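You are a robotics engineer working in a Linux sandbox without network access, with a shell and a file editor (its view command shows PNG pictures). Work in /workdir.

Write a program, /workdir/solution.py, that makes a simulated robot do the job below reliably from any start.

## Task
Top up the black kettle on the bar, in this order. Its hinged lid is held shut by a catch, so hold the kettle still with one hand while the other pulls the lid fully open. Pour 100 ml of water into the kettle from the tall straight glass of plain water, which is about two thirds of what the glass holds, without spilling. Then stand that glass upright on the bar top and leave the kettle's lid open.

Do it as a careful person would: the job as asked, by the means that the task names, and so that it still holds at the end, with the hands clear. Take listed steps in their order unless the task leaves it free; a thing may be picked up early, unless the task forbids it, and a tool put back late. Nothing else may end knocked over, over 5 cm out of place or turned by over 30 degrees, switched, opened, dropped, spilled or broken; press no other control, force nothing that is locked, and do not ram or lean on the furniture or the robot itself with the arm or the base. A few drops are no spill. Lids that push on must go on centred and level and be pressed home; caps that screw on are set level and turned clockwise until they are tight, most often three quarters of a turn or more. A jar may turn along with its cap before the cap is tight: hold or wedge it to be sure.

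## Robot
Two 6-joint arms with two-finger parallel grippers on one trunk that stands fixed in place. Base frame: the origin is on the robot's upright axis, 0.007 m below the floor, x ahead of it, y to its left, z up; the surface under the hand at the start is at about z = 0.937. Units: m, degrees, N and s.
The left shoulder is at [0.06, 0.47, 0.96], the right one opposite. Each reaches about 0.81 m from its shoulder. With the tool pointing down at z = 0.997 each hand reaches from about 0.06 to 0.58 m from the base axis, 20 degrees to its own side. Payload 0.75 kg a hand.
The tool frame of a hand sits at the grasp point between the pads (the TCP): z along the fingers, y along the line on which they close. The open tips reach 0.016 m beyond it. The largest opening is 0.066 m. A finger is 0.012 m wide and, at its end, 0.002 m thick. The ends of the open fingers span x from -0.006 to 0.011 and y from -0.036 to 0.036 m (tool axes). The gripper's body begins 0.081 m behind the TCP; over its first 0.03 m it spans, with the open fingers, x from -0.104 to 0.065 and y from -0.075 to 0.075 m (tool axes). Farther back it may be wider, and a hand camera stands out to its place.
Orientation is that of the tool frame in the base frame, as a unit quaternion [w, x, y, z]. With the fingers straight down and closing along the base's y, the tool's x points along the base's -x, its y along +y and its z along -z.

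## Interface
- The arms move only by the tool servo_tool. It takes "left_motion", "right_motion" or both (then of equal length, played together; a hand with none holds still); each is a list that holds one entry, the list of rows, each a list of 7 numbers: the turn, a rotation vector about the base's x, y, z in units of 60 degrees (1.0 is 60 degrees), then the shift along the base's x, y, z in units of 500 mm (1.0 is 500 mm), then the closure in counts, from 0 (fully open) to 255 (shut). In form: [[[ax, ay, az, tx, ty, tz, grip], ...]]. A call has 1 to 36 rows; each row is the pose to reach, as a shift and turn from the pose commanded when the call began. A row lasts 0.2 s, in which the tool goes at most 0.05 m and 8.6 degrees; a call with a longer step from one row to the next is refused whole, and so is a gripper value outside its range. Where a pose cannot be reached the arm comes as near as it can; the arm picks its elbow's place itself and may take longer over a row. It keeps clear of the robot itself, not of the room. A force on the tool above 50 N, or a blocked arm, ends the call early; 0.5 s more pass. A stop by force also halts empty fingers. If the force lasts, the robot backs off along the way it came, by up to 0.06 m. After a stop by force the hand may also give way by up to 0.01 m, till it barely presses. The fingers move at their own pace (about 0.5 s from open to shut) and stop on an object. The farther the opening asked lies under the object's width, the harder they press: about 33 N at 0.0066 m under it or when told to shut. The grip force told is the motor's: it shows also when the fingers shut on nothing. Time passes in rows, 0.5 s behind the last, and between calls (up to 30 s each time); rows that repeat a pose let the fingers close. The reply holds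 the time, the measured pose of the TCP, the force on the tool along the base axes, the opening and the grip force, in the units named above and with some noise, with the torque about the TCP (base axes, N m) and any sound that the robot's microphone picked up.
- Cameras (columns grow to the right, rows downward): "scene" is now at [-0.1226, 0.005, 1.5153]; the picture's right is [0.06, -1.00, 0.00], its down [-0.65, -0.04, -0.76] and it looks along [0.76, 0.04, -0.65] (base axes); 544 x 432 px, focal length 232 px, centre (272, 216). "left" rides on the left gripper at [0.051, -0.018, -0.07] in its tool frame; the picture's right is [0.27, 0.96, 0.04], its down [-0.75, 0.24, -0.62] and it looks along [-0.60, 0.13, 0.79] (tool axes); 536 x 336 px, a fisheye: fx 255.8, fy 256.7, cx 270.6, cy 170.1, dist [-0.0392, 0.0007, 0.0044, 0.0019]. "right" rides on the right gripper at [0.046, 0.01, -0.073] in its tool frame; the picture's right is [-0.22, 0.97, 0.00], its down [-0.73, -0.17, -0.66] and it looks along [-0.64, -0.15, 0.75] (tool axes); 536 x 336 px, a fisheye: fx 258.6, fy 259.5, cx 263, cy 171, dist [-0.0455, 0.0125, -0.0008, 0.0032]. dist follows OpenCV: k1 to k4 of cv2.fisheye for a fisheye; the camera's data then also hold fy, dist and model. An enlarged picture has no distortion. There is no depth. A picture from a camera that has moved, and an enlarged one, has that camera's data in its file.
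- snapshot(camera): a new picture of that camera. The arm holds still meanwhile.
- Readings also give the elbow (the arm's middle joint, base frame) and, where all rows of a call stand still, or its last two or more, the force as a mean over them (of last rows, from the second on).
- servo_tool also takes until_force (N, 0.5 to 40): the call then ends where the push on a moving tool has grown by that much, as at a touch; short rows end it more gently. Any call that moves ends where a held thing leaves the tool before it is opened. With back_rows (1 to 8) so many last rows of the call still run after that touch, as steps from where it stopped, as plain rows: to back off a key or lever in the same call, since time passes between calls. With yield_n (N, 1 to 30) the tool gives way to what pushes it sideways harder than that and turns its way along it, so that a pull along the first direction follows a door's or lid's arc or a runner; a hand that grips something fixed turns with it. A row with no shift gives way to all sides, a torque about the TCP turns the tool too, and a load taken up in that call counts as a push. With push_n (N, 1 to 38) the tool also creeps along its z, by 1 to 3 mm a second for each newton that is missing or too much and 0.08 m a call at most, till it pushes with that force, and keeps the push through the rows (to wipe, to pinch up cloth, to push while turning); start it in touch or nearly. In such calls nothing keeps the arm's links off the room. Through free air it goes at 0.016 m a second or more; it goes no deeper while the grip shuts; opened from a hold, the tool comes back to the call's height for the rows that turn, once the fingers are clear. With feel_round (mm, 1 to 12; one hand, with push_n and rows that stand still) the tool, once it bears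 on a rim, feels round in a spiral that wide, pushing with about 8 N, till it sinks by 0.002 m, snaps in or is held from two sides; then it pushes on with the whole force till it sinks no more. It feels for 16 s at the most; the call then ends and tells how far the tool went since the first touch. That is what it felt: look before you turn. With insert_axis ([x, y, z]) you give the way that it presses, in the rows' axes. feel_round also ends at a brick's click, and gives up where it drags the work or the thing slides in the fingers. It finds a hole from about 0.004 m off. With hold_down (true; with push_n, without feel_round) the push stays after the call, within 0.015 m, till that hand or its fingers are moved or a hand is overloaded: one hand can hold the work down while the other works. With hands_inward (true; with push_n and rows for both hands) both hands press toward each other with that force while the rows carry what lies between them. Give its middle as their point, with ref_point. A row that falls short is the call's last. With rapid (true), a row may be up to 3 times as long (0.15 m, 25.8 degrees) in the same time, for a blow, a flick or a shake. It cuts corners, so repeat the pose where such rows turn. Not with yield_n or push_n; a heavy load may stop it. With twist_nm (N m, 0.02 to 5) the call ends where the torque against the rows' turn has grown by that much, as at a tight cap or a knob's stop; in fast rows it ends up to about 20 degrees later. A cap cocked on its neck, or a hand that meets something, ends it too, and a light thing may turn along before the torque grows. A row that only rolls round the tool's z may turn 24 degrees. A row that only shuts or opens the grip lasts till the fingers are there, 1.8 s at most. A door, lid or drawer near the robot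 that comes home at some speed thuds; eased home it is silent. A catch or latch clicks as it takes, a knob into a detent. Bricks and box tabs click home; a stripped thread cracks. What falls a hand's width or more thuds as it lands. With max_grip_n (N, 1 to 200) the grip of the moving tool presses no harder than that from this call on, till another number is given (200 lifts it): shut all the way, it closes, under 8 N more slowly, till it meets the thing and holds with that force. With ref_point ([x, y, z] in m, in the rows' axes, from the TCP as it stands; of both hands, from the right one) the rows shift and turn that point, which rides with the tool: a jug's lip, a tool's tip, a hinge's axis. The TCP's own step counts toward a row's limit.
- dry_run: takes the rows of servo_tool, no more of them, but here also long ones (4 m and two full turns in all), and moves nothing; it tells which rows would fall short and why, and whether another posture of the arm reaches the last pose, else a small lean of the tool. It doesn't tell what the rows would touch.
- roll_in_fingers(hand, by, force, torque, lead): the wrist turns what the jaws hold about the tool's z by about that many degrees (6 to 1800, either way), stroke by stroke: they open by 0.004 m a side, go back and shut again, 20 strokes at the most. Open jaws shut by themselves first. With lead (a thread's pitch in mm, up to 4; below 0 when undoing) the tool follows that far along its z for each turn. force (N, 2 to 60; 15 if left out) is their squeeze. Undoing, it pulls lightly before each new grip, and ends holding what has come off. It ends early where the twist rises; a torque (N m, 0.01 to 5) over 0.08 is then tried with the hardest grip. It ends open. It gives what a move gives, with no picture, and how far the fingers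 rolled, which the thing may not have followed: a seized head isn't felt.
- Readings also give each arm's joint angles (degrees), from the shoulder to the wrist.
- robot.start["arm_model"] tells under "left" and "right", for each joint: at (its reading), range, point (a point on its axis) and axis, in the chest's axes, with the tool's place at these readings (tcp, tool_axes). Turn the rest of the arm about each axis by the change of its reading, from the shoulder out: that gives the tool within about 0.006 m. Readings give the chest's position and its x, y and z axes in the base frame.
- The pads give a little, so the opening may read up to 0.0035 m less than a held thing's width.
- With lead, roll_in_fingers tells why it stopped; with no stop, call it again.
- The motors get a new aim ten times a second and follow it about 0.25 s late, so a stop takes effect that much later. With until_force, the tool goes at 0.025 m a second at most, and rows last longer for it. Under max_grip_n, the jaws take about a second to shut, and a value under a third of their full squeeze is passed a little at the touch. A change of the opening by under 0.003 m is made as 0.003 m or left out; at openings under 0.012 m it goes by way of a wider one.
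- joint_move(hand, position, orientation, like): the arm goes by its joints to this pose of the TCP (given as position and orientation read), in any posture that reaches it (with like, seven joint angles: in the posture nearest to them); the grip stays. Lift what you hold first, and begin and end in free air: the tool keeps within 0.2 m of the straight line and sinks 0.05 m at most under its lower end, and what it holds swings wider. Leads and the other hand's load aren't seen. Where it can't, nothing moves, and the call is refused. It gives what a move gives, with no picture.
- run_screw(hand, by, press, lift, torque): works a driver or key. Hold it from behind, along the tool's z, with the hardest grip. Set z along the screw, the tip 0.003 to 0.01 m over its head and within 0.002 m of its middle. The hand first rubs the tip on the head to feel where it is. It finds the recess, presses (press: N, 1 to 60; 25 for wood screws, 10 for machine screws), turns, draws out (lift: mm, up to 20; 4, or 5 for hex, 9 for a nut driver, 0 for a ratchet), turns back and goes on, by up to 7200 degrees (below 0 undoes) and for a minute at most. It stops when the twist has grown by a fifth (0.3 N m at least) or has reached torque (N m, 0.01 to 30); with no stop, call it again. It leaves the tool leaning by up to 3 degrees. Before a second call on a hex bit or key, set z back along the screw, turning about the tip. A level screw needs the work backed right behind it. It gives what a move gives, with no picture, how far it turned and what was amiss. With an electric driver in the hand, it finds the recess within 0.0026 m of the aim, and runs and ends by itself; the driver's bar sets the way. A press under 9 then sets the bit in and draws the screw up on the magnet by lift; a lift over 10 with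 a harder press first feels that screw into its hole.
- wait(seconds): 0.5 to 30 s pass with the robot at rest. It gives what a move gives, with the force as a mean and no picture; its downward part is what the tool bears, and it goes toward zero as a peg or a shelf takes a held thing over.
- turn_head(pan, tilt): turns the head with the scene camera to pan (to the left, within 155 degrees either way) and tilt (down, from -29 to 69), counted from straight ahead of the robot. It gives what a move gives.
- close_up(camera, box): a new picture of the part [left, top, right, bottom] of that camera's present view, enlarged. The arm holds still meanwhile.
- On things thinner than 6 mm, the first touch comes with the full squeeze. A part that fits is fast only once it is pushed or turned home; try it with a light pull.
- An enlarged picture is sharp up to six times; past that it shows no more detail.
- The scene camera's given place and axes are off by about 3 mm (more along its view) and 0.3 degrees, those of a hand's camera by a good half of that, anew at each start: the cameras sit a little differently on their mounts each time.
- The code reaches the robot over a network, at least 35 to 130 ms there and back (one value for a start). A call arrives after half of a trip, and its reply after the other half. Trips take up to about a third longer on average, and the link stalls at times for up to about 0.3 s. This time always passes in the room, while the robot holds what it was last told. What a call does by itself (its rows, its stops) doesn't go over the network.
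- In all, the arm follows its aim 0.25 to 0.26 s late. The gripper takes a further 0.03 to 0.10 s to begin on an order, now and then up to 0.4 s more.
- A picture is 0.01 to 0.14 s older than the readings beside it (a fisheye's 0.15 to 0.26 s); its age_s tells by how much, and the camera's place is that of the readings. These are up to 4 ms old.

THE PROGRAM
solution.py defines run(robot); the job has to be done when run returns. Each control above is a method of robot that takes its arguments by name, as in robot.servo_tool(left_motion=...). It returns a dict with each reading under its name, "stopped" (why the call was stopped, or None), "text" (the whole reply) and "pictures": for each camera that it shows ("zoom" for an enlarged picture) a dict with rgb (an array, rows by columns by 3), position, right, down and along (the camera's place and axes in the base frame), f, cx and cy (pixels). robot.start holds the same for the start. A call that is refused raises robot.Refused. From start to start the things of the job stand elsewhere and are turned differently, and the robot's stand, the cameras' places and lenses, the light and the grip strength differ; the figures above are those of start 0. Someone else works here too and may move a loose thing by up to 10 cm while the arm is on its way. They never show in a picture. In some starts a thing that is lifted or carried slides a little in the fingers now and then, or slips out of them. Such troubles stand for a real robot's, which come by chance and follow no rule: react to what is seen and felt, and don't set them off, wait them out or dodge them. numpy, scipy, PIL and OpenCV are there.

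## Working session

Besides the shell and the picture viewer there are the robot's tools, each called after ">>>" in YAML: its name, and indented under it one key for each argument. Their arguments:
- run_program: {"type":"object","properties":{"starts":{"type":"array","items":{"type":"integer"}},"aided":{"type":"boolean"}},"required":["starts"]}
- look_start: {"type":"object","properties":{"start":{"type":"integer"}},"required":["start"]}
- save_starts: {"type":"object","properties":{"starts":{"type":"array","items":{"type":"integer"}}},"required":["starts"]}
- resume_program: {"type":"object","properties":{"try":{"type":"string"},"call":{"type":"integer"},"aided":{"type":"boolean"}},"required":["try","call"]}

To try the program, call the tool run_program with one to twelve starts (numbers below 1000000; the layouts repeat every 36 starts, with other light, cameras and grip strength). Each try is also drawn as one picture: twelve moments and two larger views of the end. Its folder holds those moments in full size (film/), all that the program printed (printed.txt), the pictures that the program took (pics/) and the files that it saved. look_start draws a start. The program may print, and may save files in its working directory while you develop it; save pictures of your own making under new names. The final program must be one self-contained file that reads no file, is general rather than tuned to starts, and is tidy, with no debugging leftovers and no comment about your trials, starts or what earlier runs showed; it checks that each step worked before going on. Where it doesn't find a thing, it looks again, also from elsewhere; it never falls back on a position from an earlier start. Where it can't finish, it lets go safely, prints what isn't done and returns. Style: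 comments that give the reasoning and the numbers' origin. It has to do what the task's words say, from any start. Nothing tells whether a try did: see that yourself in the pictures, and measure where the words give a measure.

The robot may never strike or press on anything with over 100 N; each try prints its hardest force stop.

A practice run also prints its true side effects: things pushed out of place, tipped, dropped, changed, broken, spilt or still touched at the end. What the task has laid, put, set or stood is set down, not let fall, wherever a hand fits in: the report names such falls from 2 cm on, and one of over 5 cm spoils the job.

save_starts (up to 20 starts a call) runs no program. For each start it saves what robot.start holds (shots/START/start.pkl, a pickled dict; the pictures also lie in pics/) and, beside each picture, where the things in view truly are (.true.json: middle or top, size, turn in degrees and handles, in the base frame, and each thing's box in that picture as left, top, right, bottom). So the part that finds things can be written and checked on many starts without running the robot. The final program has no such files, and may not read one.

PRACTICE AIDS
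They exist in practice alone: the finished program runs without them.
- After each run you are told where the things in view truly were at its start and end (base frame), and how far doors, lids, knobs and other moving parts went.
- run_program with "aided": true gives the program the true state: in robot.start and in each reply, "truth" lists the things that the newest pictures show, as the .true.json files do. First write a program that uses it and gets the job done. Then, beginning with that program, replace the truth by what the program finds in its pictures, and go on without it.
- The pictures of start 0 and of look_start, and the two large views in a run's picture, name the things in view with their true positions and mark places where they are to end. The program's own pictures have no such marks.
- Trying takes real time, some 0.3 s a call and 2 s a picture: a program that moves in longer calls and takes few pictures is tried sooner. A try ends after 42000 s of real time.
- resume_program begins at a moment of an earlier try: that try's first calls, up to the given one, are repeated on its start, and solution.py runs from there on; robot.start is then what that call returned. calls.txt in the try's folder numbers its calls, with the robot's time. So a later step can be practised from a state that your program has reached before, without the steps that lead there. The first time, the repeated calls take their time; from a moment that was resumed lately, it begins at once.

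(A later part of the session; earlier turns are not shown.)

View /tmp/m.png

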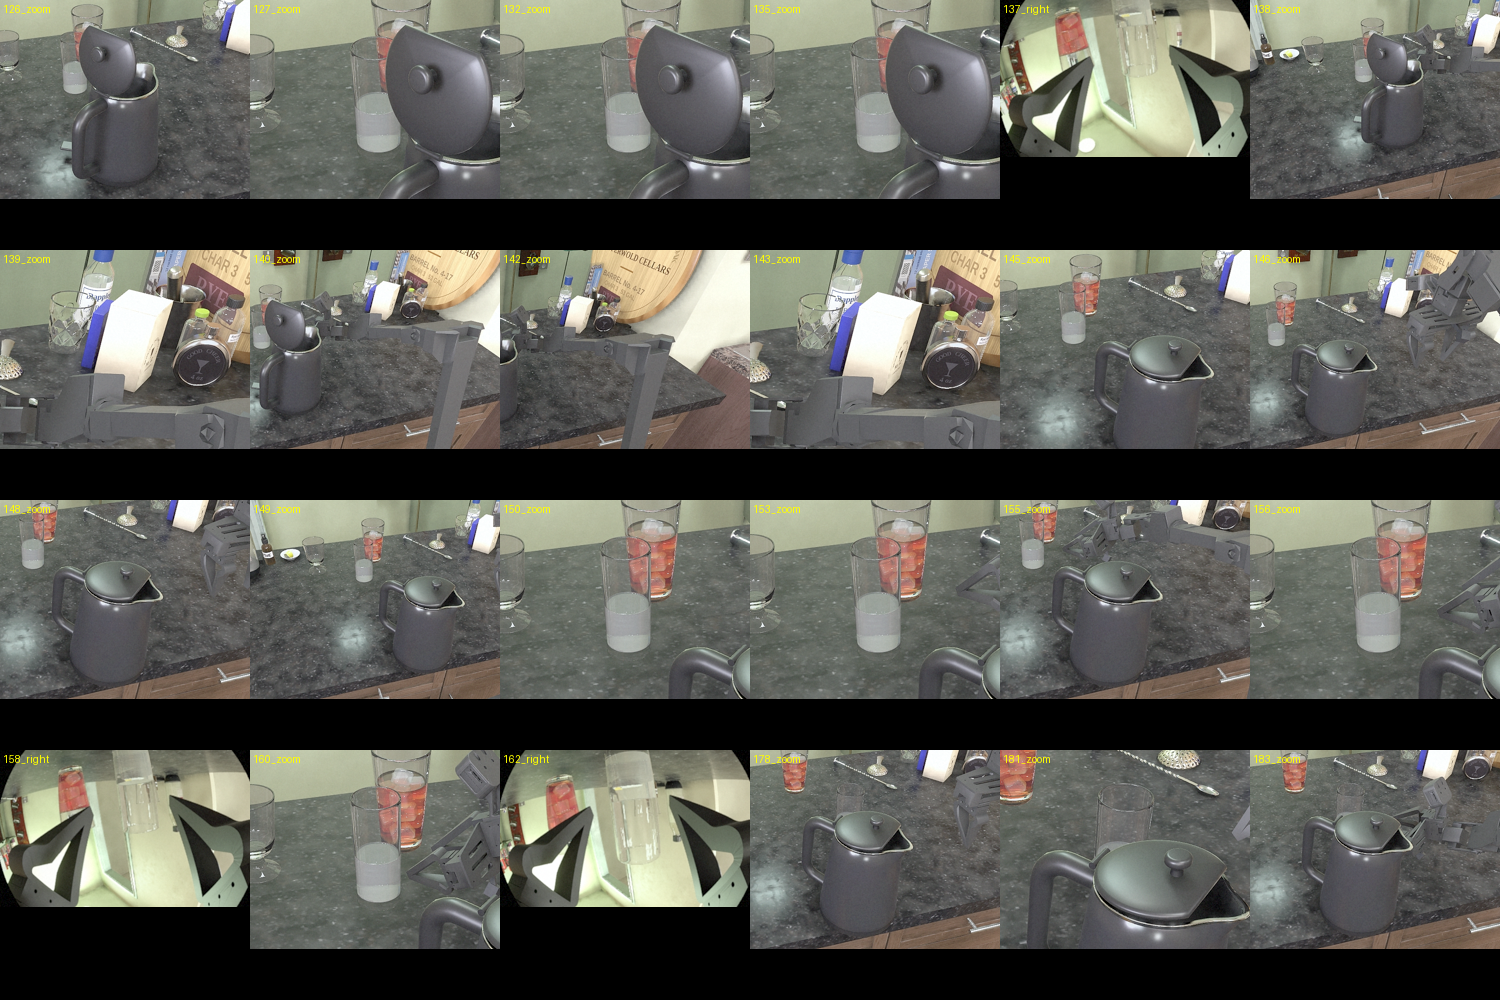

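```bash
cd /workdir && cat src/80_eyes.py
```

```text
# ---------------------------------------------------------------- keeping an eye on the room
GOOD_MARK = 0.48  # right fits get 0.55 to 0.85, outlines on the wrong thing stay under 0.45
IN_VIEW = 0.72  # the share of a thing that has to show for it to be recognised
FAIR_MARK = 0.42  # enough where a thing is expected, and dark hands blur its outline


def weight(found):
    """How convincing a fit from close by is: right ones get 18 or more, scraps of outline up to 12."""
    return found.support * found.mark ** 2


def box(low, high):
    return np.stack(grid(*zip(low, high)), -1)


EXTENT = {"kettle": box((-0.05, -0.15, -0.01), (0.05, 0.15, 0.3)),
          "glass": box((-0.04, -0.07, -0.01), (0.04, 0.07, 0.16))}


class Eyes:
    """Takes pictures and brings the room, the arms' offsets and the load up to date."""

    def __init__(self, robot, room, arms):
        self.robot, self.room, self.arms = robot, room, arms
        self.scene = View(robot.start["pictures"]["scene"])

    def turn_head(self, pan):
        self.robot.turn_head(pan=pan, tilt=38)
        self.scene = View(self.robot.snapshot(camera="scene")["pictures"]["scene"])

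    def cover(self, thing, looking=None):
        """The function that tells which points of a thing neither an arm nor the kettle hides."""
        balls = (arm.balls(arm.q) for arm in self.arms if arm is not looking)
        centres, radii = (np.concatenate(part) for part in zip(*balls))
        kettle, lid = self.room.kettle, self.room.lid

        def unhidden(points, eye):
            rays = unit(points - eye)
            along = np.clip(rays @ (centres - eye).T, 0, norm(points - eye)[:, None])
            free = np.all(norm(eye + along[..., None] * rays[:, None] - centres) > radii, 1)
            if thing == "kettle" or kettle is None:
                return free
            return free & in_sight(points, eye, lambda p: to_kettle(carry(inverse(kettle), p), lid), -0.002)
        return unhidden

    def enlarge(self, thing, points):
        """The View of the least part of the scene that holds these points."""
        at, size = self.scene.pixels(points), self.scene.size
        half = size / 2 * np.clip((np.ptp(at, axis=0) / size).max(), 1 / 6, 0.7)
        middle = np.clip((at.min(0) + at.max(0)) / 2, half, size - half)
        part = np.r_[middle - half, middle + half].round().tolist()
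        return View(self.robot.close_up(camera="scene", box=part)["pictures"]["zoom"], self.cover(thing))

    def close_up(self, thing, T):
        return self.enlarge(thing, place(T) + EXTENT[thing])

    def shape(self, thing):
        return kettle_shape(self.room.lid) if thing == "kettle" else glass_shape(self.room.level)

    def share_shown(self, view, thing, T):
        """The share of a thing's outline that lies in the picture and is not hidden."""
        points = carry(T, self.shape(thing)(carry(inverse(T), view.eye))[:, :3])
        return np.mean(view.shows(points) & self.cover(thing)(points, view.eye))

    def find_bar(self):
        for pan in (None, 0, -25, 25):
            if pan is not None:
                self.turn_head(pan)
            found = fit_bar(self.scene)
            if found.mark > GOOD_MARK:
                self.room.bar = found.pose
                return
        raise Trouble("the bar is not to be seen")

    def recognise(self, view, thing, guess):
        """Whether the thing shows near the guess; if so, the room takes it in."""
        room = self.room
        if thing == "glass":
            found, level = fit_glass(view, guess, room.level)
            if found.mark > GOOD_MARK:
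                room.glass, room.level = pose(at=place(found.pose)), level
        else:  # its size in the picture also tells the height of the bar, the first time
            found, lid = fit_kettle(view, guess, 0.012 if room.kettle is None else 0.0005)
            if found.mark > GOOD_MARK:
                room.kettle, room.lid, room.bar[2, 3] = found.pose, lid, found.pose[2, 3]
        return found.mark > GOOD_MARK

    def shows_at(self, thing, guess):
        """Whether the head's camera recognises the thing near the guess."""
        return (self.share_shown(self.scene, thing, guess) > IN_VIEW
                and self.recognise(self.close_up(thing, guess), thing, guess))

    def guesses(self, view, thing):
        """Up to two places on the bar where a picture may show the thing."""
        shape = round_kettle_shape if thing == "kettle" else self.shape(thing)
        fits = [fit(view, shape, guess, freedoms([0.006, 0.006, 0.003], 0), 200)
                for guess in likely_places(view, self.room.bar, shape, 8)]
        fits.sort(key=lambda found: -found.support)
        return [found.pose for found in fits[:2] if found.mark > 0.3]

    def search(self, thing):
        """Go over the bar in three enlarged parts; returns whether the thing was found."""
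        for middle in (-0.05, 0.3, -0.35) if thing == "kettle" else (0.2, -0.1, -0.35):
            part = box((-0.34, middle - 0.28, 0), (0.1, middle + 0.28, 0.2))
            view = self.enlarge(thing, carry(self.room.bar, part))
            if any(self.shows_at(thing, guess) for guess in self.guesses(view, thing)):
                return True
        return False

    def search_from(self, arm, thing):
        """Look for the thing with a hand's camera; returns whether it was found."""
        if thing == "glass":
            self.aim_at(arm, "kettle")
        view = arm.view(self.cover(thing, arm))
        return any(self.shows_at(thing, guess) or self.recognise(view, thing, guess)
                   for guess in self.guesses(view, thing))

    def miss(self, thing):
        """Give up the step, since a thing is not where it was. If it shows elsewhere, the
        hands will go round that place."""
        if not self.search(thing) and thing == "glass":
            self.room.glass = None
        raise Trouble(f"the {thing} is not seen where it was")

    def check(self, thing):
        """Make sure that nobody has moved a thing, as far as the hands let it be seen."""
        T = getattr(self.room, thing)
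        if self.share_shown(self.scene, thing, T) > 0.4:
            freedom = freedoms([0.004, 0.004, 0], [0, 0, 3])
            found = fit(self.close_up(thing, T), self.shape(thing), T, freedom)
            if found.mark < FAIR_MARK or norm(place(found.pose) - place(T)) > 0.015:
                self.miss(thing)
            if thing == "kettle":
                self.room.kettle = found.pose

    def held_kettle(self, arm):
        """The kettle's pose as it has swung round and tipped in these fingers, unless it is hidden."""
        T = self.room.kettle
        freedom = freedoms([0.006, 0.006, 0.002], [1.5, 1.5, 7], carry(inverse(T), place(arm.tool)))
        found = fit(self.close_up("kettle", T), self.shape("kettle"), T, freedom)
        return found.pose if found.mark > FAIR_MARK else T

    def aim_at(self, arm, thing):
        """Correct an arm's readings by how its camera sees a thing; returns whether it did.

        The kettle is the landmark. The glass shows its place better from close by than from
        the head, so there most of a sideways miss is put down to the glass.
        """
        view, T = arm.view(self.cover(thing, arm)), getattr(self.room, thing)
        loose = 0.008 if thing == "glass" else 0.001
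        freedom = np.r_[arm.freedom(T), freedoms([loose, loose, 0], 0)]
        widths = (0.8, 1.6) if thing == "glass" else (0.8, 1.6, 2.5, 3.2)
        found = max((fit(view, self.shape(thing), T, width * freedom) for width in widths), key=weight)
        if thing == "kettle":
            found = fit_in_depth(view, self.shape(thing), found)
        if found.mark < GOOD_MARK or weight(found) < 15:
            arm.doubt = FIRST_DOUBT.copy()
            return False
        in_tool = inverse(arm.tool) @ found.pose
        middle = shift(z=0.06) if thing == "glass" else shift(0.03, 0, 0.17)  # of what the camera sees
        turns = np.array([1, 1, 1e5] if thing == "glass" else [0.5, 0.5, 1]) * DEG
        arm.calibrate(T @ middle, found.pose @ middle, np.r_[loose, loose, 0.001, turns])
        if thing == "glass":
            self.room.glass = shift(*(place(arm.tool @ in_tool @ middle) - place(T))[:2]) @ T
        return True

    def check_load(self, arm):
        """See how the held glass sits in the fingers; returns the View and the glass's pose.
        After a slide of 15 mm it is nearly off the pads, and its water sinks out of the picture."""
        view, pinch = arm.view(), carry(LOADS[0], GRIP_HEIGHT * Z)
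        above = GLASS_HEIGHT - carry(inverse(arm.load), pinch)[2]
        found = fit_held_glass(view, arm.tool @ arm.load, above, arm.gap > arm.last_gap + 0.00025)
        arm.last_gap = arm.gap
        if found.mark < GOOD_MARK:
            raise Trouble("the glass is not to be seen in the hand")
        arm.load = inverse(arm.tool) @ found.pose
        slid = norm(carry(arm.load, GRIP_HEIGHT * Z) - pinch)
        if slid > 0.015:
            raise Trouble(f"the glass has slid by {1000 * slid:.0f} mm in the fingers")
        return view, found.pose

    def gauge(self, arm):
        """The level in the held glass. From so close it looks 1.5 mm lower than from the head."""
        arm.wait(1.5)  # till the water is still
        return read_level(*self.check_load(arm), self.room.level - 0.0015) + 0.0015
```

```bash
cd /workdir && cat src/60_room.py
```

```text
# ---------------------------------------------------------------- the room, and ways through it
BAR_HALF = np.array([0.3725, 0.605])  # half the bar top's depth and width
DICE = np.random.default_rng(0)


class Room:
    """What is known to stand where. The bar's frame lies in the middle of its top."""

    def __init__(self):
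        self.bar = self.kettle = self.kettle_home = self.glass = None
        self.lid, self.level = 0.0, USUAL_LEVEL
        self.carried = False  # while the glass is, self.glass tells where it stood
        self.failures = 0  # of steps, in a row

    def to_fixtures(self, points):
        """The distance to the bar top and to the zones where the bar's other things are kept."""
        x, y, z = np.moveaxis(carry(inverse(self.bar), points), -1, 0)
        glasses = z - 0.16  # till it is found, the water glass may stand anywhere
        if self.glass is not None:  # the others stand at the back, and not close to it
            glasses = np.maximum(to_corner(0.08 - x, glasses),
                                 0.085 - norm((points - place(self.glass))[..., :2]))
        flasks = np.maximum(to_corner(0.02 - x, y + 0.32), z - 0.25)
        return np.min([z, glasses, flasks, 0.25 - x, to_corner(0.13 - x, 0.45 - y),
                       to_corner(-0.13 - x, y + 0.56)], 0)

    @property
    def things(self):
        """The names of the loose things that are known to stand on the bar."""
        names = ["kettle"] if self.carried else ["kettle", "glass"]
        return [name for name in names if getattr(self, name) is not None]

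    def to_thing(self, thing, points):
        p = carry(inverse(getattr(self, thing)), points)
        return to_glass(p) if thing == "glass" else np.minimum(to_kettle(p, self.lid), to_switch(p))

    def distance(self, points, without=None):
        """The distance to the nearest obstacle, leaving out the thing that is named."""
        others = [self.to_thing(thing, points) for thing in self.things if thing != without]
        return np.min([self.to_fixtures(points), *others], 0)

    def clearance(self, balls, without=None):
        return (self.distance(balls[0], without) - balls[1]).min(-1)

    def astray(self, kettles):
        """How far these poses are from the kettle's home; 1 is the task's 5 cm or 30 degrees."""
        change, spots = inverse(self.kettle_home) @ kettles, [(0, 0, 0), (0.031, 0, 0)]  # axis, middle
        return np.maximum(norm(carry(change, spots) - spots).max(-1) / 0.05,
                          np.abs(bearing(change[..., :3, 0])) / (30 * DEG))

    def but(self, **changes):
        other = Room()
        vars(other).update(vars(self), **changes)
        return other


def apart(moving, still):
    """The least distance between two sets of balls."""
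    return (norm(moving[0][..., None, :] - still[0]) - still[1] - moving[1][:, None]).min((-1, -2))


def glass_balls(T):
    """Balls that cover the glass at pose T: a row along it, and its two edges."""
    edges = lathe(np.array([(0.027, 0.003), (0.029, GLASS_HEIGHT - 0.003)]), 12).reshape(-1, 3)
    row = np.linspace(0.02, GLASS_HEIGHT - 0.02, 8)[:, None] * Z
    return carry(T, np.r_[row, edges]), np.r_[np.full(8, 0.032), np.full(len(edges), 0.004)]


def joint_line(a, b):
    """Joint angles from a (left out) to b. The wrist goes through straight on its own."""
    if a[4] * b[4] < 0:
        flip = np.tile(a + (b - a) * a[4] / (a[4] - b[4]), (3, 1))
        flip[:, 4] = np.sign([a[4], 0, b[4]]) * 12 * DEG
        return np.r_[joint_line(a, flip[0]), flip[1:], joint_line(flip[2], b)]
    return np.linspace(a, b, 2 + int(sweep(b - a) / 0.02))[1:]


def sweep(change):
    """About how far a change of joint angles moves the hand: each joint's lever (m)."""
    return norm(change * [0.6, 0.6, 0.45, 0.15, 0.2, 0.1])


def chain_to(node, previous):
    """The nodes on the way to this one, from dijkstra's table of predecessors."""
    return chain_to(previous[node], previous) + [node] if node >= 0 else []


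def waypoints(arm, ends, count=500):
    """Random joint angles with the hand about as at either end: above the way between them, or
    nearer to the shoulder."""
    tools, like = tool_pose(arm.side, ends), DICE.integers(2, size=count)
    spots = DICE.dirichlet([0.5, 0.5], count) @ place(tools) + DICE.normal(0.09 * Z, 0.09, (count, 3))
    spots += DICE.uniform(0, 0.35, (count, 1)) * (SHOULDER[arm.side] - spots) * [1, 1, 0]
    poses = twist(np.c_[spots, DICE.normal(0, [0.25, 0.25, 0.6], (count, 3))]) @ pose(tools[like, :3, :3])
    q = arm.angles(poses, np.sign(ends[like, 4]))
    return q[leeway(q) > 4 * DEG]


def join(ends, targets, reach):
    """Grow a tree from either end toward the targets and toward the other tree till they meet
    (RRT-Connect). Returns the corners of the way, or None."""
    trees, parents = [[end] for end in ends], [[-1], [-1]]

    def grow(k, target):
        nearest = np.argmin(sweep(trees[k] - target))
        trees[k].append(reach(trees[k][nearest], target))
        parents[k].append(nearest)
        return trees[k][-1]

    for turn_of, target in zip(cycle((0, 1)), [ends[1], *targets]):
        tip = grow(turn_of, target)
        if np.array_equal(grow(1 - turn_of, tip), tip):
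            out, back = ([tree[i] for i in chain_to(len(tree) - 1, up)] for tree, up in zip(trees, parents))
            return out + back[-2::-1]
    return None


def route(arm, goal, clearance):
    """Joint angles on a free way to the goal.

    If it can, it keeps 3.5 cm clear, which covers a hand that is off by 6 degrees; near its
    ends it is content with what there is.
    """
    ends = np.array([arm.q, goal])
    at_ends = np.maximum(clearance(ends), [-np.inf, 0.004])

    def reach(a, b):  # how far the straight way is free; it cannot end at a straight wrist
        q = joint_line(a, b)
        wanted = np.minimum(margin, (at_ends - 0.004 + 0.1 * sweep(q[:, None] - ends)).min(1))
        free = np.logical_and.accumulate(clearance(q) > wanted)
        return b if free[-1] else np.r_[[a], q[free & (np.abs(q[:, 4]) > 10 * DEG)]][-1]

    for margin in (0.035, 0.025, 0.015):
        corners = join(ends, waypoints(arm, ends), reach)
        if corners:
            break
    else:
        raise Trouble(f"the {arm.side} arm has no free way")
    path = np.concatenate([ends[:1], *map(joint_line, corners, corners[1:])])
    for shares in DICE.beta(0.6, 0.6, (40, 2)):  # short cuts
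        i, k = (np.sort(shares) * (len(path) - 1)).round().astype(int)
        a, b = path[i], path[k]
        gain = sweep(np.diff(path[i:k + 1], axis=0)).sum() - sweep(b - a)
        if gain > 0.01 and a[4] * b[4] and np.array_equal(reach(a, b), b):
            path = np.r_[path[:i + 1], joint_line(a, b), path[k + 1:]]
    return path[1:]


def level_route(arm, goal, clearance):
    """Joint angles that carry the glass upright and at its present height, as near to the goal as
    there is room. If it slips just over the bar, its foot lands while the fingers are round it."""
    steps = np.arange(-14, 15) * 0.025
    x, y, angle = grid(steps, steps, np.arange(-120, 121, 8) * DEG)
    q = arm.angles(shift(x, y) @ arm.tool @ arm.load @ turn(Z, angle) @ inverse(arm.load))
    q = np.r_[[arm.q], q[leeway(q) > 4 * DEG]]
    spare = np.concatenate([clearance(q[i:i + 200]) for i in range(0, len(q), 200)])  # saves memory
    q = q[spare > min(0.025, spare[0] - 0.003)]
    tools = tool_pose(arm.side, np.r_[q, [goal]])
    *spots, target = np.c_[tools[:, :2, 3], 0.18 * tools[:, :2, 2]]  # 8 degrees count as 2.5 cm
    a, b = KDTree(spots).query_pairs(0.06, output_type="ndarray").T
    costs = np.where(sweep(q[a] - q[b]) < 0.12, sweep(q[a] - q[b]), np.inf)  # or the wrist flips
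    lengths, previous = dijkstra(csr_matrix((costs, (a, b)), (len(q),) * 2), False, 0, True)
    return q[chain_to(np.argmin(norm(spots - target) + 0.2 * lengths), previous)]
```

```bash
cd /workdir && cat src/50_arm.py
```

```text
# ---------------------------------------------------------------- one arm
WIDE = 0.066  # the hand's largest opening
MOST_LAG = np.array([1.5, 4.8, 3.5, 6, 6, 8]) * DEG  # of each joint behind its aim, if all is well
GIVE = np.array([0.6, 0.2, 0.3, 0.6, 0.3, 0.6]) * DEG  # of each joint under 1 N m, roughly
# An arm's offsets are what has to be added to its readings: six joint angles and a shift. Seen
# against the kettle, nearly all of the "2 to 6 degrees" sits in the waist and the wrist.
FIRST_DOUBT = np.diag(np.r_[np.array([0.9, 0.3, 0.3, 2.4, 2, 2.4]) * DEG, [0.004] * 3] ** 2)
REST = shift(0.16, 0, 0.2) @ turn(Y, np.pi)  # of the tool from its shoulder: out of the head's view


def to_fingers(p, gap):
    """Roughly the distance to the two wedge-shaped fingers, in the tool frame."""
    x, y, z = p[..., 0] - 0.002, np.abs(p[..., 1]) - gap / 2, p[..., 2]
    return np.max([np.abs(x) - np.interp(z, [-0.08, -0.05, 0.016], [0.024, 0.03, 0.006]),
                   np.interp(z, [-0.08, 0.016], [0.009, 0]) - y,
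                   y - np.interp(z, [-0.04, 0.016], [0.026, 0.002]), z - 0.016, -0.08 - z], 0)


class Arm:
    """Moves one arm along paths of true joint angles, and learns how its readings are off."""

    def __init__(self, robot, readings, side):
        self.robot, self.readings, self.side, self.other = robot, readings, side, None
        self.mount = inverse(self.read_pose()) @ View(robot.start["pictures"][side]).camera
        self.offsets, self.doubt = np.zeros(9), FIRST_DOUBT.copy()
        self.aim = self.read_angles() - np.array([0, 0.2, 0.3, 0, 0, 0]) * DEG  # sag at rest
        self.aim_known, self.closure = True, 0
        self.last_gap = self.gap  # when the fingers last gripped, or what they hold was looked at
        self.rest = self.angles(pose(at=SHOULDER[side]) @ REST, 1)
        self.load = None  # the glass's pose in the tool frame while it is held
        self.strength = 1.0  # the burden that it is trusted with

    def reading(self, name):
        return self.readings[f"{self.side}_{name}"]

    def read_pose(self):
        axes = Rotation.from_quat(np.roll(self.reading("orientation"), -1)).as_matrix()
        return pose(axes, self.reading("position"))

    def read_angles(self):
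        q = np.delete(self.reading("joint angles"), 2) * DEG * SENSE[self.side]
        finer = joint_angles(SHOULDER[self.side], self.read_pose(), 1)  # the pose has more digits
        return np.r_[finer[:3], q[3:]] if q[2] > CRANK + 10 * DEG else q

    @property
    def gap(self):
        return self.reading("finger_gap")

    @property
    def q(self):
        return self.read_angles() + self.offsets[:6]

    @property
    def tool(self):
        return shift(*self.offsets[6:]) @ tool_pose(self.side, self.q)

    @property
    def stalled(self):
        return self.read_angles()[1] - self.aim[1] > MOST_LAG[1]

    @property
    def propped(self):  # in free air a laden hand hangs at least 7 mm under its aim
        return self.read_pose()[2, 3] > tool_pose(self.side, self.aim)[2, 3]

    @property
    def wound_up(self):  # a free wrist trails by 1.4 degrees at most; from 2.5 on it tips the kettle
        return norm((self.read_angles() - self.aim)[3:]) > 1.8 * DEG

    def angles(self, T, bend=None):
        bend = np.copysign(1, self.q[4]) if bend is None else bend
        return joint_angles(SHOULDER[self.side] + self.offsets[6:], T, bend)

    def balls(self, q):
        centres, radii = arm_balls(self.side, q, self.gap)
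        if self.load is not None:
            more = glass_balls(tool_pose(self.side, q) @ self.load)
            centres, radii = np.concatenate([centres, more[0]], -2), np.r_[radii, more[1]]
        return centres + self.offsets[6:], radii

    def trail(self, q, way, before):
        """How far each joint comes to rest from its aim after moving this way.

        Friction makes a dead band, widest in the shoulder, where it grows with the moment
        that is lifted. The degrees were read off the joints in free air.
        """
        own, held = np.array(moments(q)) * [1, self.load is not None]
        rising = np.array([-0.2, 0.25 + 0.13 * held, -0.25 + 0.2 * held, -0.2, -0.15, -0.1]) * DEG
        falling = np.array([0.15, 1.6 + 0.18 * own + 0.25 * held, 0.95 + 0.2 * held, 0.1, 0.25, 0.1]) * DEG
        return np.where(way > 0.03 * DEG, rising, np.where(way < -0.03 * DEG, falling, before))

    def follow(self, path, speed):
        """Go through these joint angles at a share of the top speed."""
        path = np.reshape(path, (-1, 6))
        if np.isnan(path).any():
            raise Trouble(f"the {self.side} hand cannot reach that far")
        q, aims = self.read_angles(), [self.aim]
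        for target in path[path[:, 4] != 0] - self.offsets[:6]:
            aim = target - self.trail(target, target - q, q - aims[-1])
            if aim[4] * aims[-1][4] < 0:
                self.play(aims[1:])
                self.jump(aim)
                aims = [self.aim]
            A, B = tool_pose(self.side, [aims[-1], aim])
            rows = max(norm(place(B) - place(A)) / 0.04, norm(rotvec(B @ inverse(A))) / (7.5 * DEG),
                       np.abs(aim - aims[-1]).max() / (12 * DEG))
            aims += list(np.linspace(aims[-1], aim, 2 + int(rows / speed))[1:])
            q = target
        self.play(aims[1:])

    def play(self, aims):
        for first in range(0, len(aims), 36):
            part = np.array(aims[first:first + 36])
            A, B = tool_pose(self.side, self.aim), tool_pose(self.side, part)
            rows = np.c_[rotvec(B @ inverse(A)) / (60 * DEG), (place(B) - place(A)) / 0.5,
                         np.full(len(B), self.closure)]
            self.take_in(self.robot.servo_tool(**{f"{self.side}_motion": [rows.tolist()]}), part[-1])

    def jump(self, aim):
        """A short move by the joints. Unlike rows it can pass through a straight wrist, and it
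        is absolute, so the aim is known again after it. If it is refused, rows have to do."""
        T = tool_pose(self.side, aim)
        try:
            reply = self.robot.joint_move(
                hand=self.side, position=place(T).tolist(),
                orientation=np.roll(Rotation.from_matrix(T[:3, :3]).as_quat(), 1).tolist(),
                like=np.insert(aim * SENSE[self.side] / DEG, 2, 0).tolist())
        except self.robot.Refused:
            return
        self.aim_known = True
        self.take_in(reply, aim)

    def take_in(self, reply, aim):
        """Take in the reply to a move. To fall short by little more than the dead band is no harm."""
        self.readings.update(reply)
        self.aim = aim
        if reply["stopped"]:
            for arm in self, self.other:  # a stop makes both arms aim at where they are
                arm.aim, arm.aim_known = arm.read_angles(), False
            raise Trouble(reply["stopped"])
        if "out of reach" in reply["text"]:
            self.aim_known = False
            if np.any(np.abs(self.read_angles() - aim) > MOST_LAG):
                self.aim = self.read_angles()
                raise Trouble(f"the {self.side} hand fell short")

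    def glide_through(self, poses, speed):
        path = np.concatenate([glide(A, B) for A, B in zip(poses, poses[1:])])
        self.follow(self.angles(path), speed)

    def glide_to(self, T, speed=0.5):
        self.glide_through([self.tool, T], speed)

    def wait(self, seconds):
        self.readings.update(self.robot.wait(seconds=seconds))

    def settle(self, T, within=0.004):
        """Nudge the joints till the tool is at T, within so much along each of its axes. What is
        near enough is left alone, since a joint that turns back has to cross its dead band."""
        for _ in range(4):
            miss = carry(inverse(T), place(self.tool))
            if np.all(np.abs(miss) < within):
                break
            goal = self.angles(T @ shift(*(miss * (np.abs(miss) < within))))
            short, slack = np.clip(goal - self.q, -2 * DEG, 2 * DEG), self.read_angles() - self.aim
            short *= np.abs(short) > np.array([0.06, 0.12, 0.15, 0.4, 0.3, 0.4]) * DEG
            # A joint that already pulls harder than the dead band says keeps that pull.
            band = self.trail(goal, short, slack)
            nudge = short + 0.9 * np.where((slack - band) * short > 0, slack - band, 0)
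            self.play([self.aim + nudge / 2, self.aim + nudge])

    def strain(self, T, force, prise=0.0):
        """Aim such that the tool, if it is held at pose T, exerts about this force. By the wrist
        alone, it aims higher still by `prise`."""
        q, start = self.read_angles(), self.angles(T) - self.offsets[:6]
        levers = place(tool_pose(self.side, start + 1e-4 * np.eye(6)) - tool_pose(self.side, start)) / 1e-4
        wrist = np.r_[0, 0, 0, levers[3:, 2]]
        target = start + GIVE * (levers @ force) + prise * wrist / (wrist @ wrist)
        aim = target - self.trail(start, target - q, q - self.aim)
        aim[1] = max(aim[1], self.read_angles()[1] - MOST_LAG[1])  # the shoulder can lift no harder
        self.ease_to(aim)

    def ease_to(self, aim):
        self.play(np.linspace(self.aim, aim, 5)[1:])

    def grip(self, opening):
        self.closure = round(255 * (1 - opening / WIDE))
        self.play([self.aim] * 2)
        self.last_gap = self.gap

    def view(self, unhidden=lambda points, eye: True):
        """A picture from the hand's camera, placed by the corrected readings."""
        self.wait(0.5)  # a fisheye's picture is 0.26 s old
        picture = dict(self.robot.snapshot(camera=self.side)["pictures"][self.side])
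        tool, gap = self.tool, self.gap
        picture.update(zip(("right", "down", "along", "position"), (tool @ self.mount)[:3].T))

        def past_fingers(points, eye):
            steps = np.minimum(np.arange(0.02, 0.125, 0.004)[:, None], norm(points - eye))
            rays = carry(inverse(tool), eye + steps[..., None] * unit(points - eye))
            return (to_fingers(rays, gap).min(0) > 0.003) & unhidden(points, eye)
        return View(picture, past_fingers)

    def seeming(self, T):
        """How each offset would make a thing at pose T seem to shift and turn, in its frame."""
        nudges = 1e-4 * np.eye(9)
        tools = pose(at=self.offsets[6:] + nudges[:, 6:]) @ tool_pose(self.side, self.q + nudges[:, :6])
        seen = inverse(T) @ self.tool @ inverse(tools) @ T
        return np.c_[place(seen), rotvec(seen)].T / 1e-4

    def freedom(self, T):
        """The rows for fit() that stand for the doubt about the offsets, which drift with posture."""
        self.doubt += np.diag(np.r_[np.array([0.1, 0.1, 0.1, 0.3, 0.3, 0.3]) * DEG, [0.0025] * 3] ** 2)
        return (self.seeming(T) @ np.linalg.cholesky(self.doubt)).T

    def calibrate(self, T, seen, spread):
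        """A Kalman step: a thing known to be at pose T seemed to be at `seen`."""
        H, miss = self.seeming(T), inverse(T) @ seen
        gain = self.doubt @ H.T @ np.linalg.inv(H @ self.doubt @ H.T + np.diag(spread) ** 2)
        self.offsets += gain @ np.r_[place(miss), rotvec(miss)]
        self.doubt -= gain @ H @ self.doubt
```

```bash
cd /workdir; cat src/70_plans.py
```

```text
# ---------------------------------------------------------------- grasps and plans
# The shoulders stand 0.94 m apart, so the kettle is near the end of one arm's reach and no
# single grasp suits every turn of it. Each step has a family of grasps with a cost each, and
# takes the best one that an arm can carry through.
STAND_OFF = 0.13  # from here the hand's camera sees the whole thing
AJAR = 0.046  # the opening for handle and knob: 12 mm to spare on either side
OVERPULL = FULLY_OPEN + 2 * DEG  # short of 75 degrees the lid falls shut again
OFF_KNOB = shift(-0.02, 0, -0.03), shift(-0.03, 0, -0.08)  # backward, and away from the lid
PIVOT = shift(-0.03)  # pushed sideways at its handle, the kettle turns about this point
LIFT = shift(z=0.04)
LEAST_TILT, MOST_TILT = 20 * DEG, 86 * DEG  # of the glass, beside the kettle
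Way = namedtuple("Way", "merit arm bend index poses q")


def aimed(at, heading, pitch):
    """The tool at a point, fingers closing level; the pads' middle is 2 mm off the TCP."""
    return pose(at=at) @ turn(Z, heading * DEG) @ turn(Y, (90 + pitch) * DEG) @ shift(-0.002)


def coming_in(grasps, near, dip=0.0):
    """Four poses for each grasp: for a first look, for a near look, half way in, and the grasp."""
    return grasps[:, None] @ shift([dip, 0, 0, 0], 0, [-STAND_OFF, -near, -near / 2, 0])


def fitting_kettle(entries, costs, lid=0.0):
    """Those grasps at which the open hand stays 4 mm off the kettle and 12 mm over the bar."""
    balls = hand_balls(AJAR)
    p = carry(entries, balls[:, :3])
    spare = (np.min([to_kettle(p, lid), to_switch(p), p[..., 2] - 0.008], 0) - balls[:, 3]).min((1, 2))
    return entries[spare > 0.004], (costs + 50 * np.maximum(0, 0.009 - spare))[spare > 0.004]


def handle_grasps(lid):
    """Best is the upright bar, from behind, deep in the fingers, where they are wide, and low,
    so that a push does not tip the kettle. The top bar, taken from the side, is a poorer hold,
    but nearer when the handle points away."""
    height, heading, pitch, depth = grid([0.08, 0.1, 0.125], np.arange(80, 281, 10),
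                                         [0, 12, 24, 36], [0.004, 0.02])
    upright = aimed(np.c_[0.132 - 0.064 * height, 0 * height, height], heading, pitch) @ shift(z=depth)
    costs = 0.25 * ((heading - 180) / 90) ** 2 + np.abs(pitch - 12) / 150 + 0.25 * (depth < 0.01)
    costs += 4 * (height - 0.09)
    heading, pitch, flip = grid(np.r_[80:131:10, 230:281:10], [0, 12, 24, 36], [1, -1])
    along = aimed(np.zeros(3), heading, pitch)[:, :3, 2]
    closing = unit(np.cross(X, along)) * flip[:, None]
    top = pose(np.stack([np.cross(closing, along), closing, along], -1), (0.091, 0, 0.18))
    return fitting_kettle(coming_in(np.r_[upright, top @ shift(-0.002)], 0.07),
                          np.r_[costs, np.full(len(top), 0.9)], lid)


def knob_grasps():
    """From the side, so that the hand can roll over with the lid. The hand's camera looks
    upward, so the first look is taken from 5 cm lower, where it sees the kettle's body."""
    heading, pitch = grid(np.arange(0, 360, 6), [16, 22, 30, 40])
    return fitting_kettle(coming_in(aimed(KNOB, heading, pitch) @ shift(z=-0.002), 0.055, 0.05),
                          np.abs(pitch - 22) / 100)


def knob_pulls():
    """The knob's grasps, each followed by the swing and the way off, where these miss the handle."""
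    (entries, costs), hand = knob_grasps(), hand_balls(AJAR)
    swing = lid_pose(np.linspace(0, OVERPULL, 7)[1:]) @ entries[:, -1:]
    poses = np.concatenate([entries, swing, swing[:, -1:] @ OFF_KNOB], 1)
    spare = (to_handle(carry(poses, hand[:, :3])) - hand[:, 3]).min((1, 2))
    return poses[spare > 0.007], (costs + 20 * np.maximum(0, 0.016 - spare))[spare > 0.007]


HANDLE_GRASPS = {lid: handle_grasps(lid) for lid in LID_RESTS}
KNOB_GRASPS, KNOB_PULLS = knob_grasps(), knob_pulls()


def ways(room, thing, arms, poses, costs, least=-np.inf, count=1, laden=0, near=None):
    """The best rows of tool poses, given in a thing's frame, that an arm can go through without
    a jump and 12 mm clear of all else. In the last `laden` poses it bears the glass.
    Among equals the posture wins that is nearest to the arm's present one, or to `near`."""
    postures, tools = [(arm, bend) for arm in arms for bend in (1, -1)], getattr(room, thing) @ poses
    q = np.array([arm.angles(tools, bend) for arm, bend in postures])
    spare = leeway(q).min(-1)
    merit = np.minimum((spare + 4 * DEG) / (18 * DEG), 1) - costs
    if laden:
        share = burden(q[:, :, -laden:]).max(-1) / [[arm.strength] for arm, _ in postures]
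        merit -= np.interp(share, [0.93, 0.97, 1, 1.025], [0, 0.12, 0.6, 1.5], right=np.inf)
    good = (spare > 6 * DEG) & (merit > least) & np.all(np.abs(np.diff(q, axis=2)) < 50 * DEG, (2, 3))
    merit -= room.failures * DICE.random(merit.shape)  # so what has failed is tried in other ways
    rank = 0.12 * sweep(q[:, :, 0] - ([[arm.q] for arm, _ in postures] if near is None else near)) - merit
    ranking = np.argwhere(good)[np.argsort(rank[good])]
    ranked = (Way(merit[k, i], *postures[k], i, poses[i], q[k, i]) for k, i in ranking)

    def clear(way):  # the hand may come close to the thing itself, the forearm's six balls not
        centres, radii = arm_balls(way.arm.side, way.q, WIDE)
        centres += way.arm.offsets[6:]
        return (room.clearance((centres, radii), thing).min() > 0.012
                and room.clearance((centres[:, -6:], radii[-6:])).min() > 0.012)
    return list(islice(filter(clear, ranked), count))


def lookout(room, arm):
    """A tool pose high over the bar's side, from which the hand's camera sees behind the kettle."""
    way = (carry(room.bar, [-0.1, 0.05, 0]) - SHOULDER[arm.side]) * [1, 1, 0]
    at = SHOULDER[arm.side] + unit(way) * np.clip(norm(way) - 0.33, 0.25, 0.42)
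    return aimed([*at[:2], room.bar[2, 3] + 0.25], bearing(way) / DEG, 62)


def plan_opening(room, arms, merit):
    """The ways of the hand that holds the handle and of the one that swings the knob over. The
    catch's pull adds to what the friction reads as, so that arm's elbow has to be well folded."""
    pairs = []
    for holder, opener in (arms, arms[::-1]):
        pulls = [pull for pull in ways(room, "kettle", [opener], *KNOB_PULLS, merit, 25)
                 if pull.q[3, 2] - CRANK > (34 + 16 * merit) * DEG]
        holds = pulls and ways(room, "kettle", [holder], *HANDLE_GRASPS[room.lid], merit, 30)
        pairs += [(hold, pull) for hold in holds for pull in pulls]
    for hold, pull in sorted(pairs, key=lambda pair: -pair[0].merit - pair[1].merit):
        holding = arm_balls(hold.arm.side, hold.q[-1], 2 * HANDLE_RADIUS)
        if apart(arm_balls(pull.arm.side, pull.q, AJAR), holding).min() > 0.02:
            return hold, pull
    return None


def glass_ways(room, arm, load, least=-np.inf, near=None):
    """The best way, if any, to take the glass so that it sits at `load` in the tool, or to set
    it down from there. Room beside the kettle is worth a turn away from the glass's x."""
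    headings = np.arange(-180, 180, 5)
    entries = coming_in(turn(Z, headings * DEG) @ inverse(load), 0.08)
    poses, hand = np.concatenate([entries, LIFT @ entries[:, -1:]], 1), hand_balls(WIDE)
    centres = carry(inverse(room.kettle) @ room.glass @ poses, hand[:, :3])
    spare = (to_kettle(centres, room.lid) - hand[:, 3]).min((1, 2))
    costs = np.abs(headings) / 1000 + 10 * np.maximum(0, 0.04 - spare)
    return ways(room, "glass", [arm], poses, costs, least, laden=0 if room.carried else 2, near=near)


def tipped(heading, spin, gap, tilt):
    """The pouring glass in the kettle's frame. It swings round the near rim, `gap` away from it,
    with its lip 55 mm farther on: at the tilts that pour, just short of the kettle's middle."""
    return (turn(Z, heading) @ shift(-RIM_RADIUS, 0, RIM_HEIGHT) @ turn(Y, tilt)
            @ shift(-gap - glass_radius(GLASS_HEIGHT), 0, 0.055 - GLASS_HEIGHT) @ turn(Z, spin))


def pour_styles(load):
    """The ways of tipping a glass that sits at `load` in the tool, such that hand and glass
    miss the open kettle: their tool poses, their costs and their numbers for tipped()."""
    heading, across, gap = grid(np.arange(0, 360, 10) * DEG, np.r_[-80:-39:10, 40:81:10] * DEG,
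                                [0.022, 0.032, 0.042])
    styles, hand = np.c_[heading, across - bearing(load[2, :3]), gap], hand_balls(GLASS_GAP)
    poses = tipped(*styles.T[..., None], np.linspace(LEAST_TILT, MOST_TILT, 5)) @ inverse(load)
    spare = np.min([(to_kettle(carry(poses, centres), FULLY_OPEN) - radii).min((1, 2))
                    for centres, radii in ((hand[:, :3], hand[:, 3]), glass_balls(load))], 0)
    costs = 8 * (gap - gap.min()) + 50 * np.maximum(0, 0.02 - spare)
    return poses[spare > 0.01], costs[spare > 0.01], styles[spare > 0.01]


# The glass is taken near its centre of mass and deep in the fingers, where they are wide, so
# that it cannot swing. Lower down, the hand's camera would meet the bar.
GRIP_HEIGHT = 0.068
LOADS = inverse(aimed(GRIP_HEIGHT * Z, 0, np.array([18, 26, 14, 36])) @ shift(z=0.022))
POURS = [pour_styles(load)[:2] for load in LOADS]


def glass_grasps():
    """For sliding the glass over the bar: low, so that it does not tip; the fingertips reach
    farthest, but hold it less well."""
    heading, pitch, depth = grid(np.arange(0, 360, 10), [12, 16, 26], [-0.004, 0.004, 0.022])
    height = np.interp(pitch, [12, 26], [0.069, 0.05])
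    grasps = aimed(np.outer(height, Z), heading, pitch) @ shift(z=depth)
    return coming_in(grasps, 0.08), 0.1 * (pitch < 20) + 0.2 * (pitch < 14) + 600 * (0.022 - depth) ** 2


def glass_arm(room, arms):
    return min(arms, key=lambda arm: norm(place(room.glass) - SHOULDER[arm.side]))


def plan_draw(room, arms, berth):
    """The shortest way, if any, to slide the glass to where it can be lifted with ease: if it
    can be had, a place that is `berth` away from the kettle and from the kettle's home."""
    arm, kettles = glass_arm(room, arms), place(np.array([room.kettle, room.kettle_home]))
    length, angle = grid(np.arange(0.05, 0.3, 0.025), np.arange(-80, 81, 20) * DEG)
    moves = length[:, None] * turn(Z, bearing(SHOULDER[arm.side] - place(room.glass)) + angle)[:, :3, 0]
    lacking = np.maximum(0, berth - norm(place(room.glass) + moves[:, None] - kettles).min(1))
    for move in moves[np.argsort(length + 3 * lacking + 0.01 * np.abs(angle))]:
        path = pose(at=np.linspace(0, move, 5)) @ room.glass
        spare = room.distance(carry(path, np.outer([0.07, 0.14], Z)), "glass").min(1)
        if spare.min() > min(0.065, spare[0] - 0.002) and from_edge(room, path[-1]).min() > 0.08:
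            if glass_ways(room.but(glass=path[-1]), arm, LOADS[0], 0.8):
                for way in leading_ways(room, "glass", [arm], glass_grasps(), path):
                    return way
    return None


def plan_filling(room, arms, merit):
    """A way to take the glass such that it can also be poured, or else one that draws it nearer
    for that. Returns the way and whether it is the former."""
    arm = glass_arm(room, arms)
    pours = [(load, pour) for load, styles in zip(LOADS, POURS)
             for pour in ways(room.but(carried=True), "kettle", [arm], *styles, merit, laden=5)]
    for load, pour in pours:
        for way in glass_ways(room, arm, load, merit, pour.q[0]):
            return way, True
    way = plan_draw(room, arms, 0.22) if pours else None
    return way and (way, False)


def from_edge(room, poses):
    """How far these poses are from the bar's long and its short edges."""
    return BAR_HALF - np.abs(carry(inverse(room.bar), place(poses))[..., :2])


def has_room(room, kettles):
    """Whether kettles at these poses stand 3.5 cm from the bar's edge and the other things, or
    about as far as the kettle does now or did at home."""
    def spare(poses):
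        spots = carry(poses, [(0, 0, 0.145), (0.12, 0, 0.145), (0.05, -0.09, 0.145)])
        return np.c_[room.distance(spots, "kettle") - [0.08, 0.02, 0.025], from_edge(room, poses) - 0.08]
    known = spare(np.array([room.kettle, room.kettle_home])).min(0)
    return np.all(spare(kettles) > np.minimum(0.035, known - 0.008), -1)


def leading_ways(room, thing, arms, grasps, path):
    """The best way, if any, to grasp a thing, lead it along a path and let go of it."""
    moves, (entries, costs) = inverse(getattr(room, thing)) @ path, grasps
    poses = np.concatenate([entries, moves[1:] @ entries[:, -1:], moves[-1] @ entries[:, 2:0:-1]], 1)
    return ways(room, thing, arms, poses, costs)


def plan_spin(room, arms):
    """The way to turn the shut kettle on the spot by its knob, till its handle is in reach."""
    for angle in np.array([45, -45, 60, -60, 80, -80]) * DEG:
        path = room.kettle @ turn(Z, np.linspace(0, angle, 7))
        holds = ways(room.but(kettle=path[-1]), "kettle", arms, *HANDLE_GRASPS[room.lid], 0.4)
        if holds and has_room(room, path).all():
            for way in leading_ways(room, "kettle", arms, KNOB_GRASPS, path):
                return way
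    return None


def kettle_web(room, arms):
    """Poses that the kettle may take, its present one and its home first, and the cost of
    sliding it between neighbours: the way and 0.1 m a radian, all the dearer the poorer the
    best hold on the handle is there. The kettle has to be steered like a trailer: where more
    than about half of the way goes sideways, the round handle turns in the fingers."""
    steps = np.arange(-20, 21) * 0.03
    ahead, aside, angle = grid(steps, steps, np.arange(-180, 180, 15) * DEG)
    lattice = room.kettle_home @ PIVOT @ shift(ahead, aside) @ turn(Z, angle) @ inverse(PIVOT)
    nodes = np.r_[[room.kettle, room.kettle_home], lattice]
    reach = np.max([norm((place(nodes) - at)[:, :2]) for at in SHOULDER.values()], 0)
    nodes = nodes[has_room(room, nodes) & (reach < max(0.73, *reach[:2]) + 0.03)]
    sample = [part[::5] for part in HANDLE_GRASPS[room.lid]]
    holds = (ways(room.but(kettle=node), "kettle", arms, *sample) for node in nodes)
    toll = np.array([2 - hold[0].merit if hold else np.inf for hold in holds])

    pivots = nodes @ PIVOT
    a, b = KDTree(np.c_[place(pivots), 0.14 * nodes[:, :2, 0]]).query_pairs(0.068, output_type="ndarray").T
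    change = inverse(pivots[a]) @ pivots[b]
    angle = bearing(change[:, :3, 0])
    length = 0.001 + np.hypot(norm(place(change)), 0.1 * angle)
    skid = np.abs(place(turn(Z, -angle / 2) @ change)[:, 1])
    costs = (length + skid + 10 * np.maximum(0, skid - 0.45 * length)) * np.maximum(toll[a], toll[b])
    return nodes, csr_matrix((costs, (a, b)), (len(nodes),) * 2)


def plan_move(room, arms, suits):
    """The first slide toward the pose for the kettle that suits and is cheapest to get to and
    home from. Where the handle is out of reach at home, a pose close to it has to do."""
    nodes, web = kettle_web(room, arms)
    near = np.flatnonzero(room.astray(nodes) < 0.85)
    back = (dijkstra(web, False, near) + 0.5 * room.astray(nodes[near])[:, None]).min(0)
    there, previous = dijkstra(web, False, 0, True)
    costs = 0.8 * there + back
    for goal in np.argsort(costs)[:np.isfinite(costs).sum()]:
        if goal and suits(room.but(kettle=nodes[goal])):
            chain, options = chain_to(goal, previous), []
            for count, stop in enumerate(chain[1:], 2):  # how far one hold gets, against how good it is
                gain = there[stop] / there[goal] + 0.5 * (stop == goal)
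                found = leading_ways(room, "kettle", arms, HANDLE_GRASPS[room.lid], nodes[chain[:count]])
                options += [(gain * np.exp(1.5 * way.merit), stop, way) for way in found]
            if options:
                return max(options)[2]
    return None
```

```bash
cd /workdir && cat dev/a29.py; cat dev/ed.py; grep -n "to_fixtures\|\.distance(\|\.clearance(" src/*.py dev/spy.py dev/trace.py; cat runs/092_start238/pics/137_right.json | head -c 700; ls shots | tr '\n' ' '
```

```text
import tracemalloc
s=open('dev/a27.py').read()
s=s[:s.index('def low_way')]+s[s.index('for name,side'):s.index('    def L_(p)')].replace(' in D:',' in D[18:26]+D[-3:]:')+'''    tracemalloc.start(); t=time.time(); p=level_route(arm,goal,clearance); print(len(p),tracemalloc.get_traced_memory()[1]>>20,'MB',round(time.time()-t,1),end=' | '); tracemalloc.stop()
'''
exec(s)
import glob
def rep(f,a,b):
    f=glob.glob(f'/workdir/src/{f}*')[0] if f[0].isdigit() else '/workdir/'+f
    s=open(f).read(); assert s.count(a)==1,(f,s.count(a),a[:60]); open(f,'w').write(s.replace(a,b))
def cut(f,a,z,b):
    """replace from a up to (not including) z"""
    f=glob.glob(f'/workdir/src/{f}*')[0] if f[0].isdigit() else '/workdir/'+f
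    s=open(f).read(); assert s.count(a)==1,(f,s.count(a),a[:60]); i=s.index(a); j=s.index(z,i+1) if z else len(s); open(f,'w').write(s[:i]+b+s[j:])
src/60_room.py:15:    def to_fixtures(self, points):
src/60_room.py:39:        return np.min([self.to_fixtures(points), *others], 0)
src/60_room.py:42:        return (self.distance(balls[0], without) - balls[1]).min(-1)
src/70_plans.py:91:        return (room.clearance((centres, radii), thing).min() > 0.012
src/70_plans.py:92:                and room.clearance((centres[:, -6:], radii[-6:])).min() > 0.012)
src/70_plans.py:180:        spare = room.distance(carry(path, np.outer([0.07, 0.14], Z)), "glass").min(1)
src/70_plans.py:211:        return np.c_[room.distance(spots, "kettle") - [0.08, 0.02, 0.025], from_edge(room, poses) - 0.08]
src/90_job.py:123:            spare = np.minimum(self.room.clearance(balls), apart(balls, still))
src/90_job.py:336:            clear = room.clearance(glass_balls(LIFT @ spot)) > 0.012 and from_edge(room, spot).min() > 0.05
{"position": [0.546, -0.4207, 0.9995], "right": [-0.6021, 0.791, 0.1083], "down": [-0.2676, -0.3278, 0.9061], "along": [0.7523, 0.5165, 0.409], "f": 263.2, "cx": 274.9, "cy": 174.8, "fy": 264.2, "dist": [-0.0415, -0.0008, 0.0016, 0.0016], "model": "fisheye", "age_s": 0.185}0 1 10 11 12 13 14 15 16 17 18 19 2 20 21 22 23 24 25 26 27 28 29 3 30 31 32 33 34 35 4 5 6 7 8 9 
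```

>>> save_starts:
  starts: [238]

```text
shots/238: start.pkl, pics/000_scene.true.json, pics/000_right.true.json, pics/000_left.true.json
```

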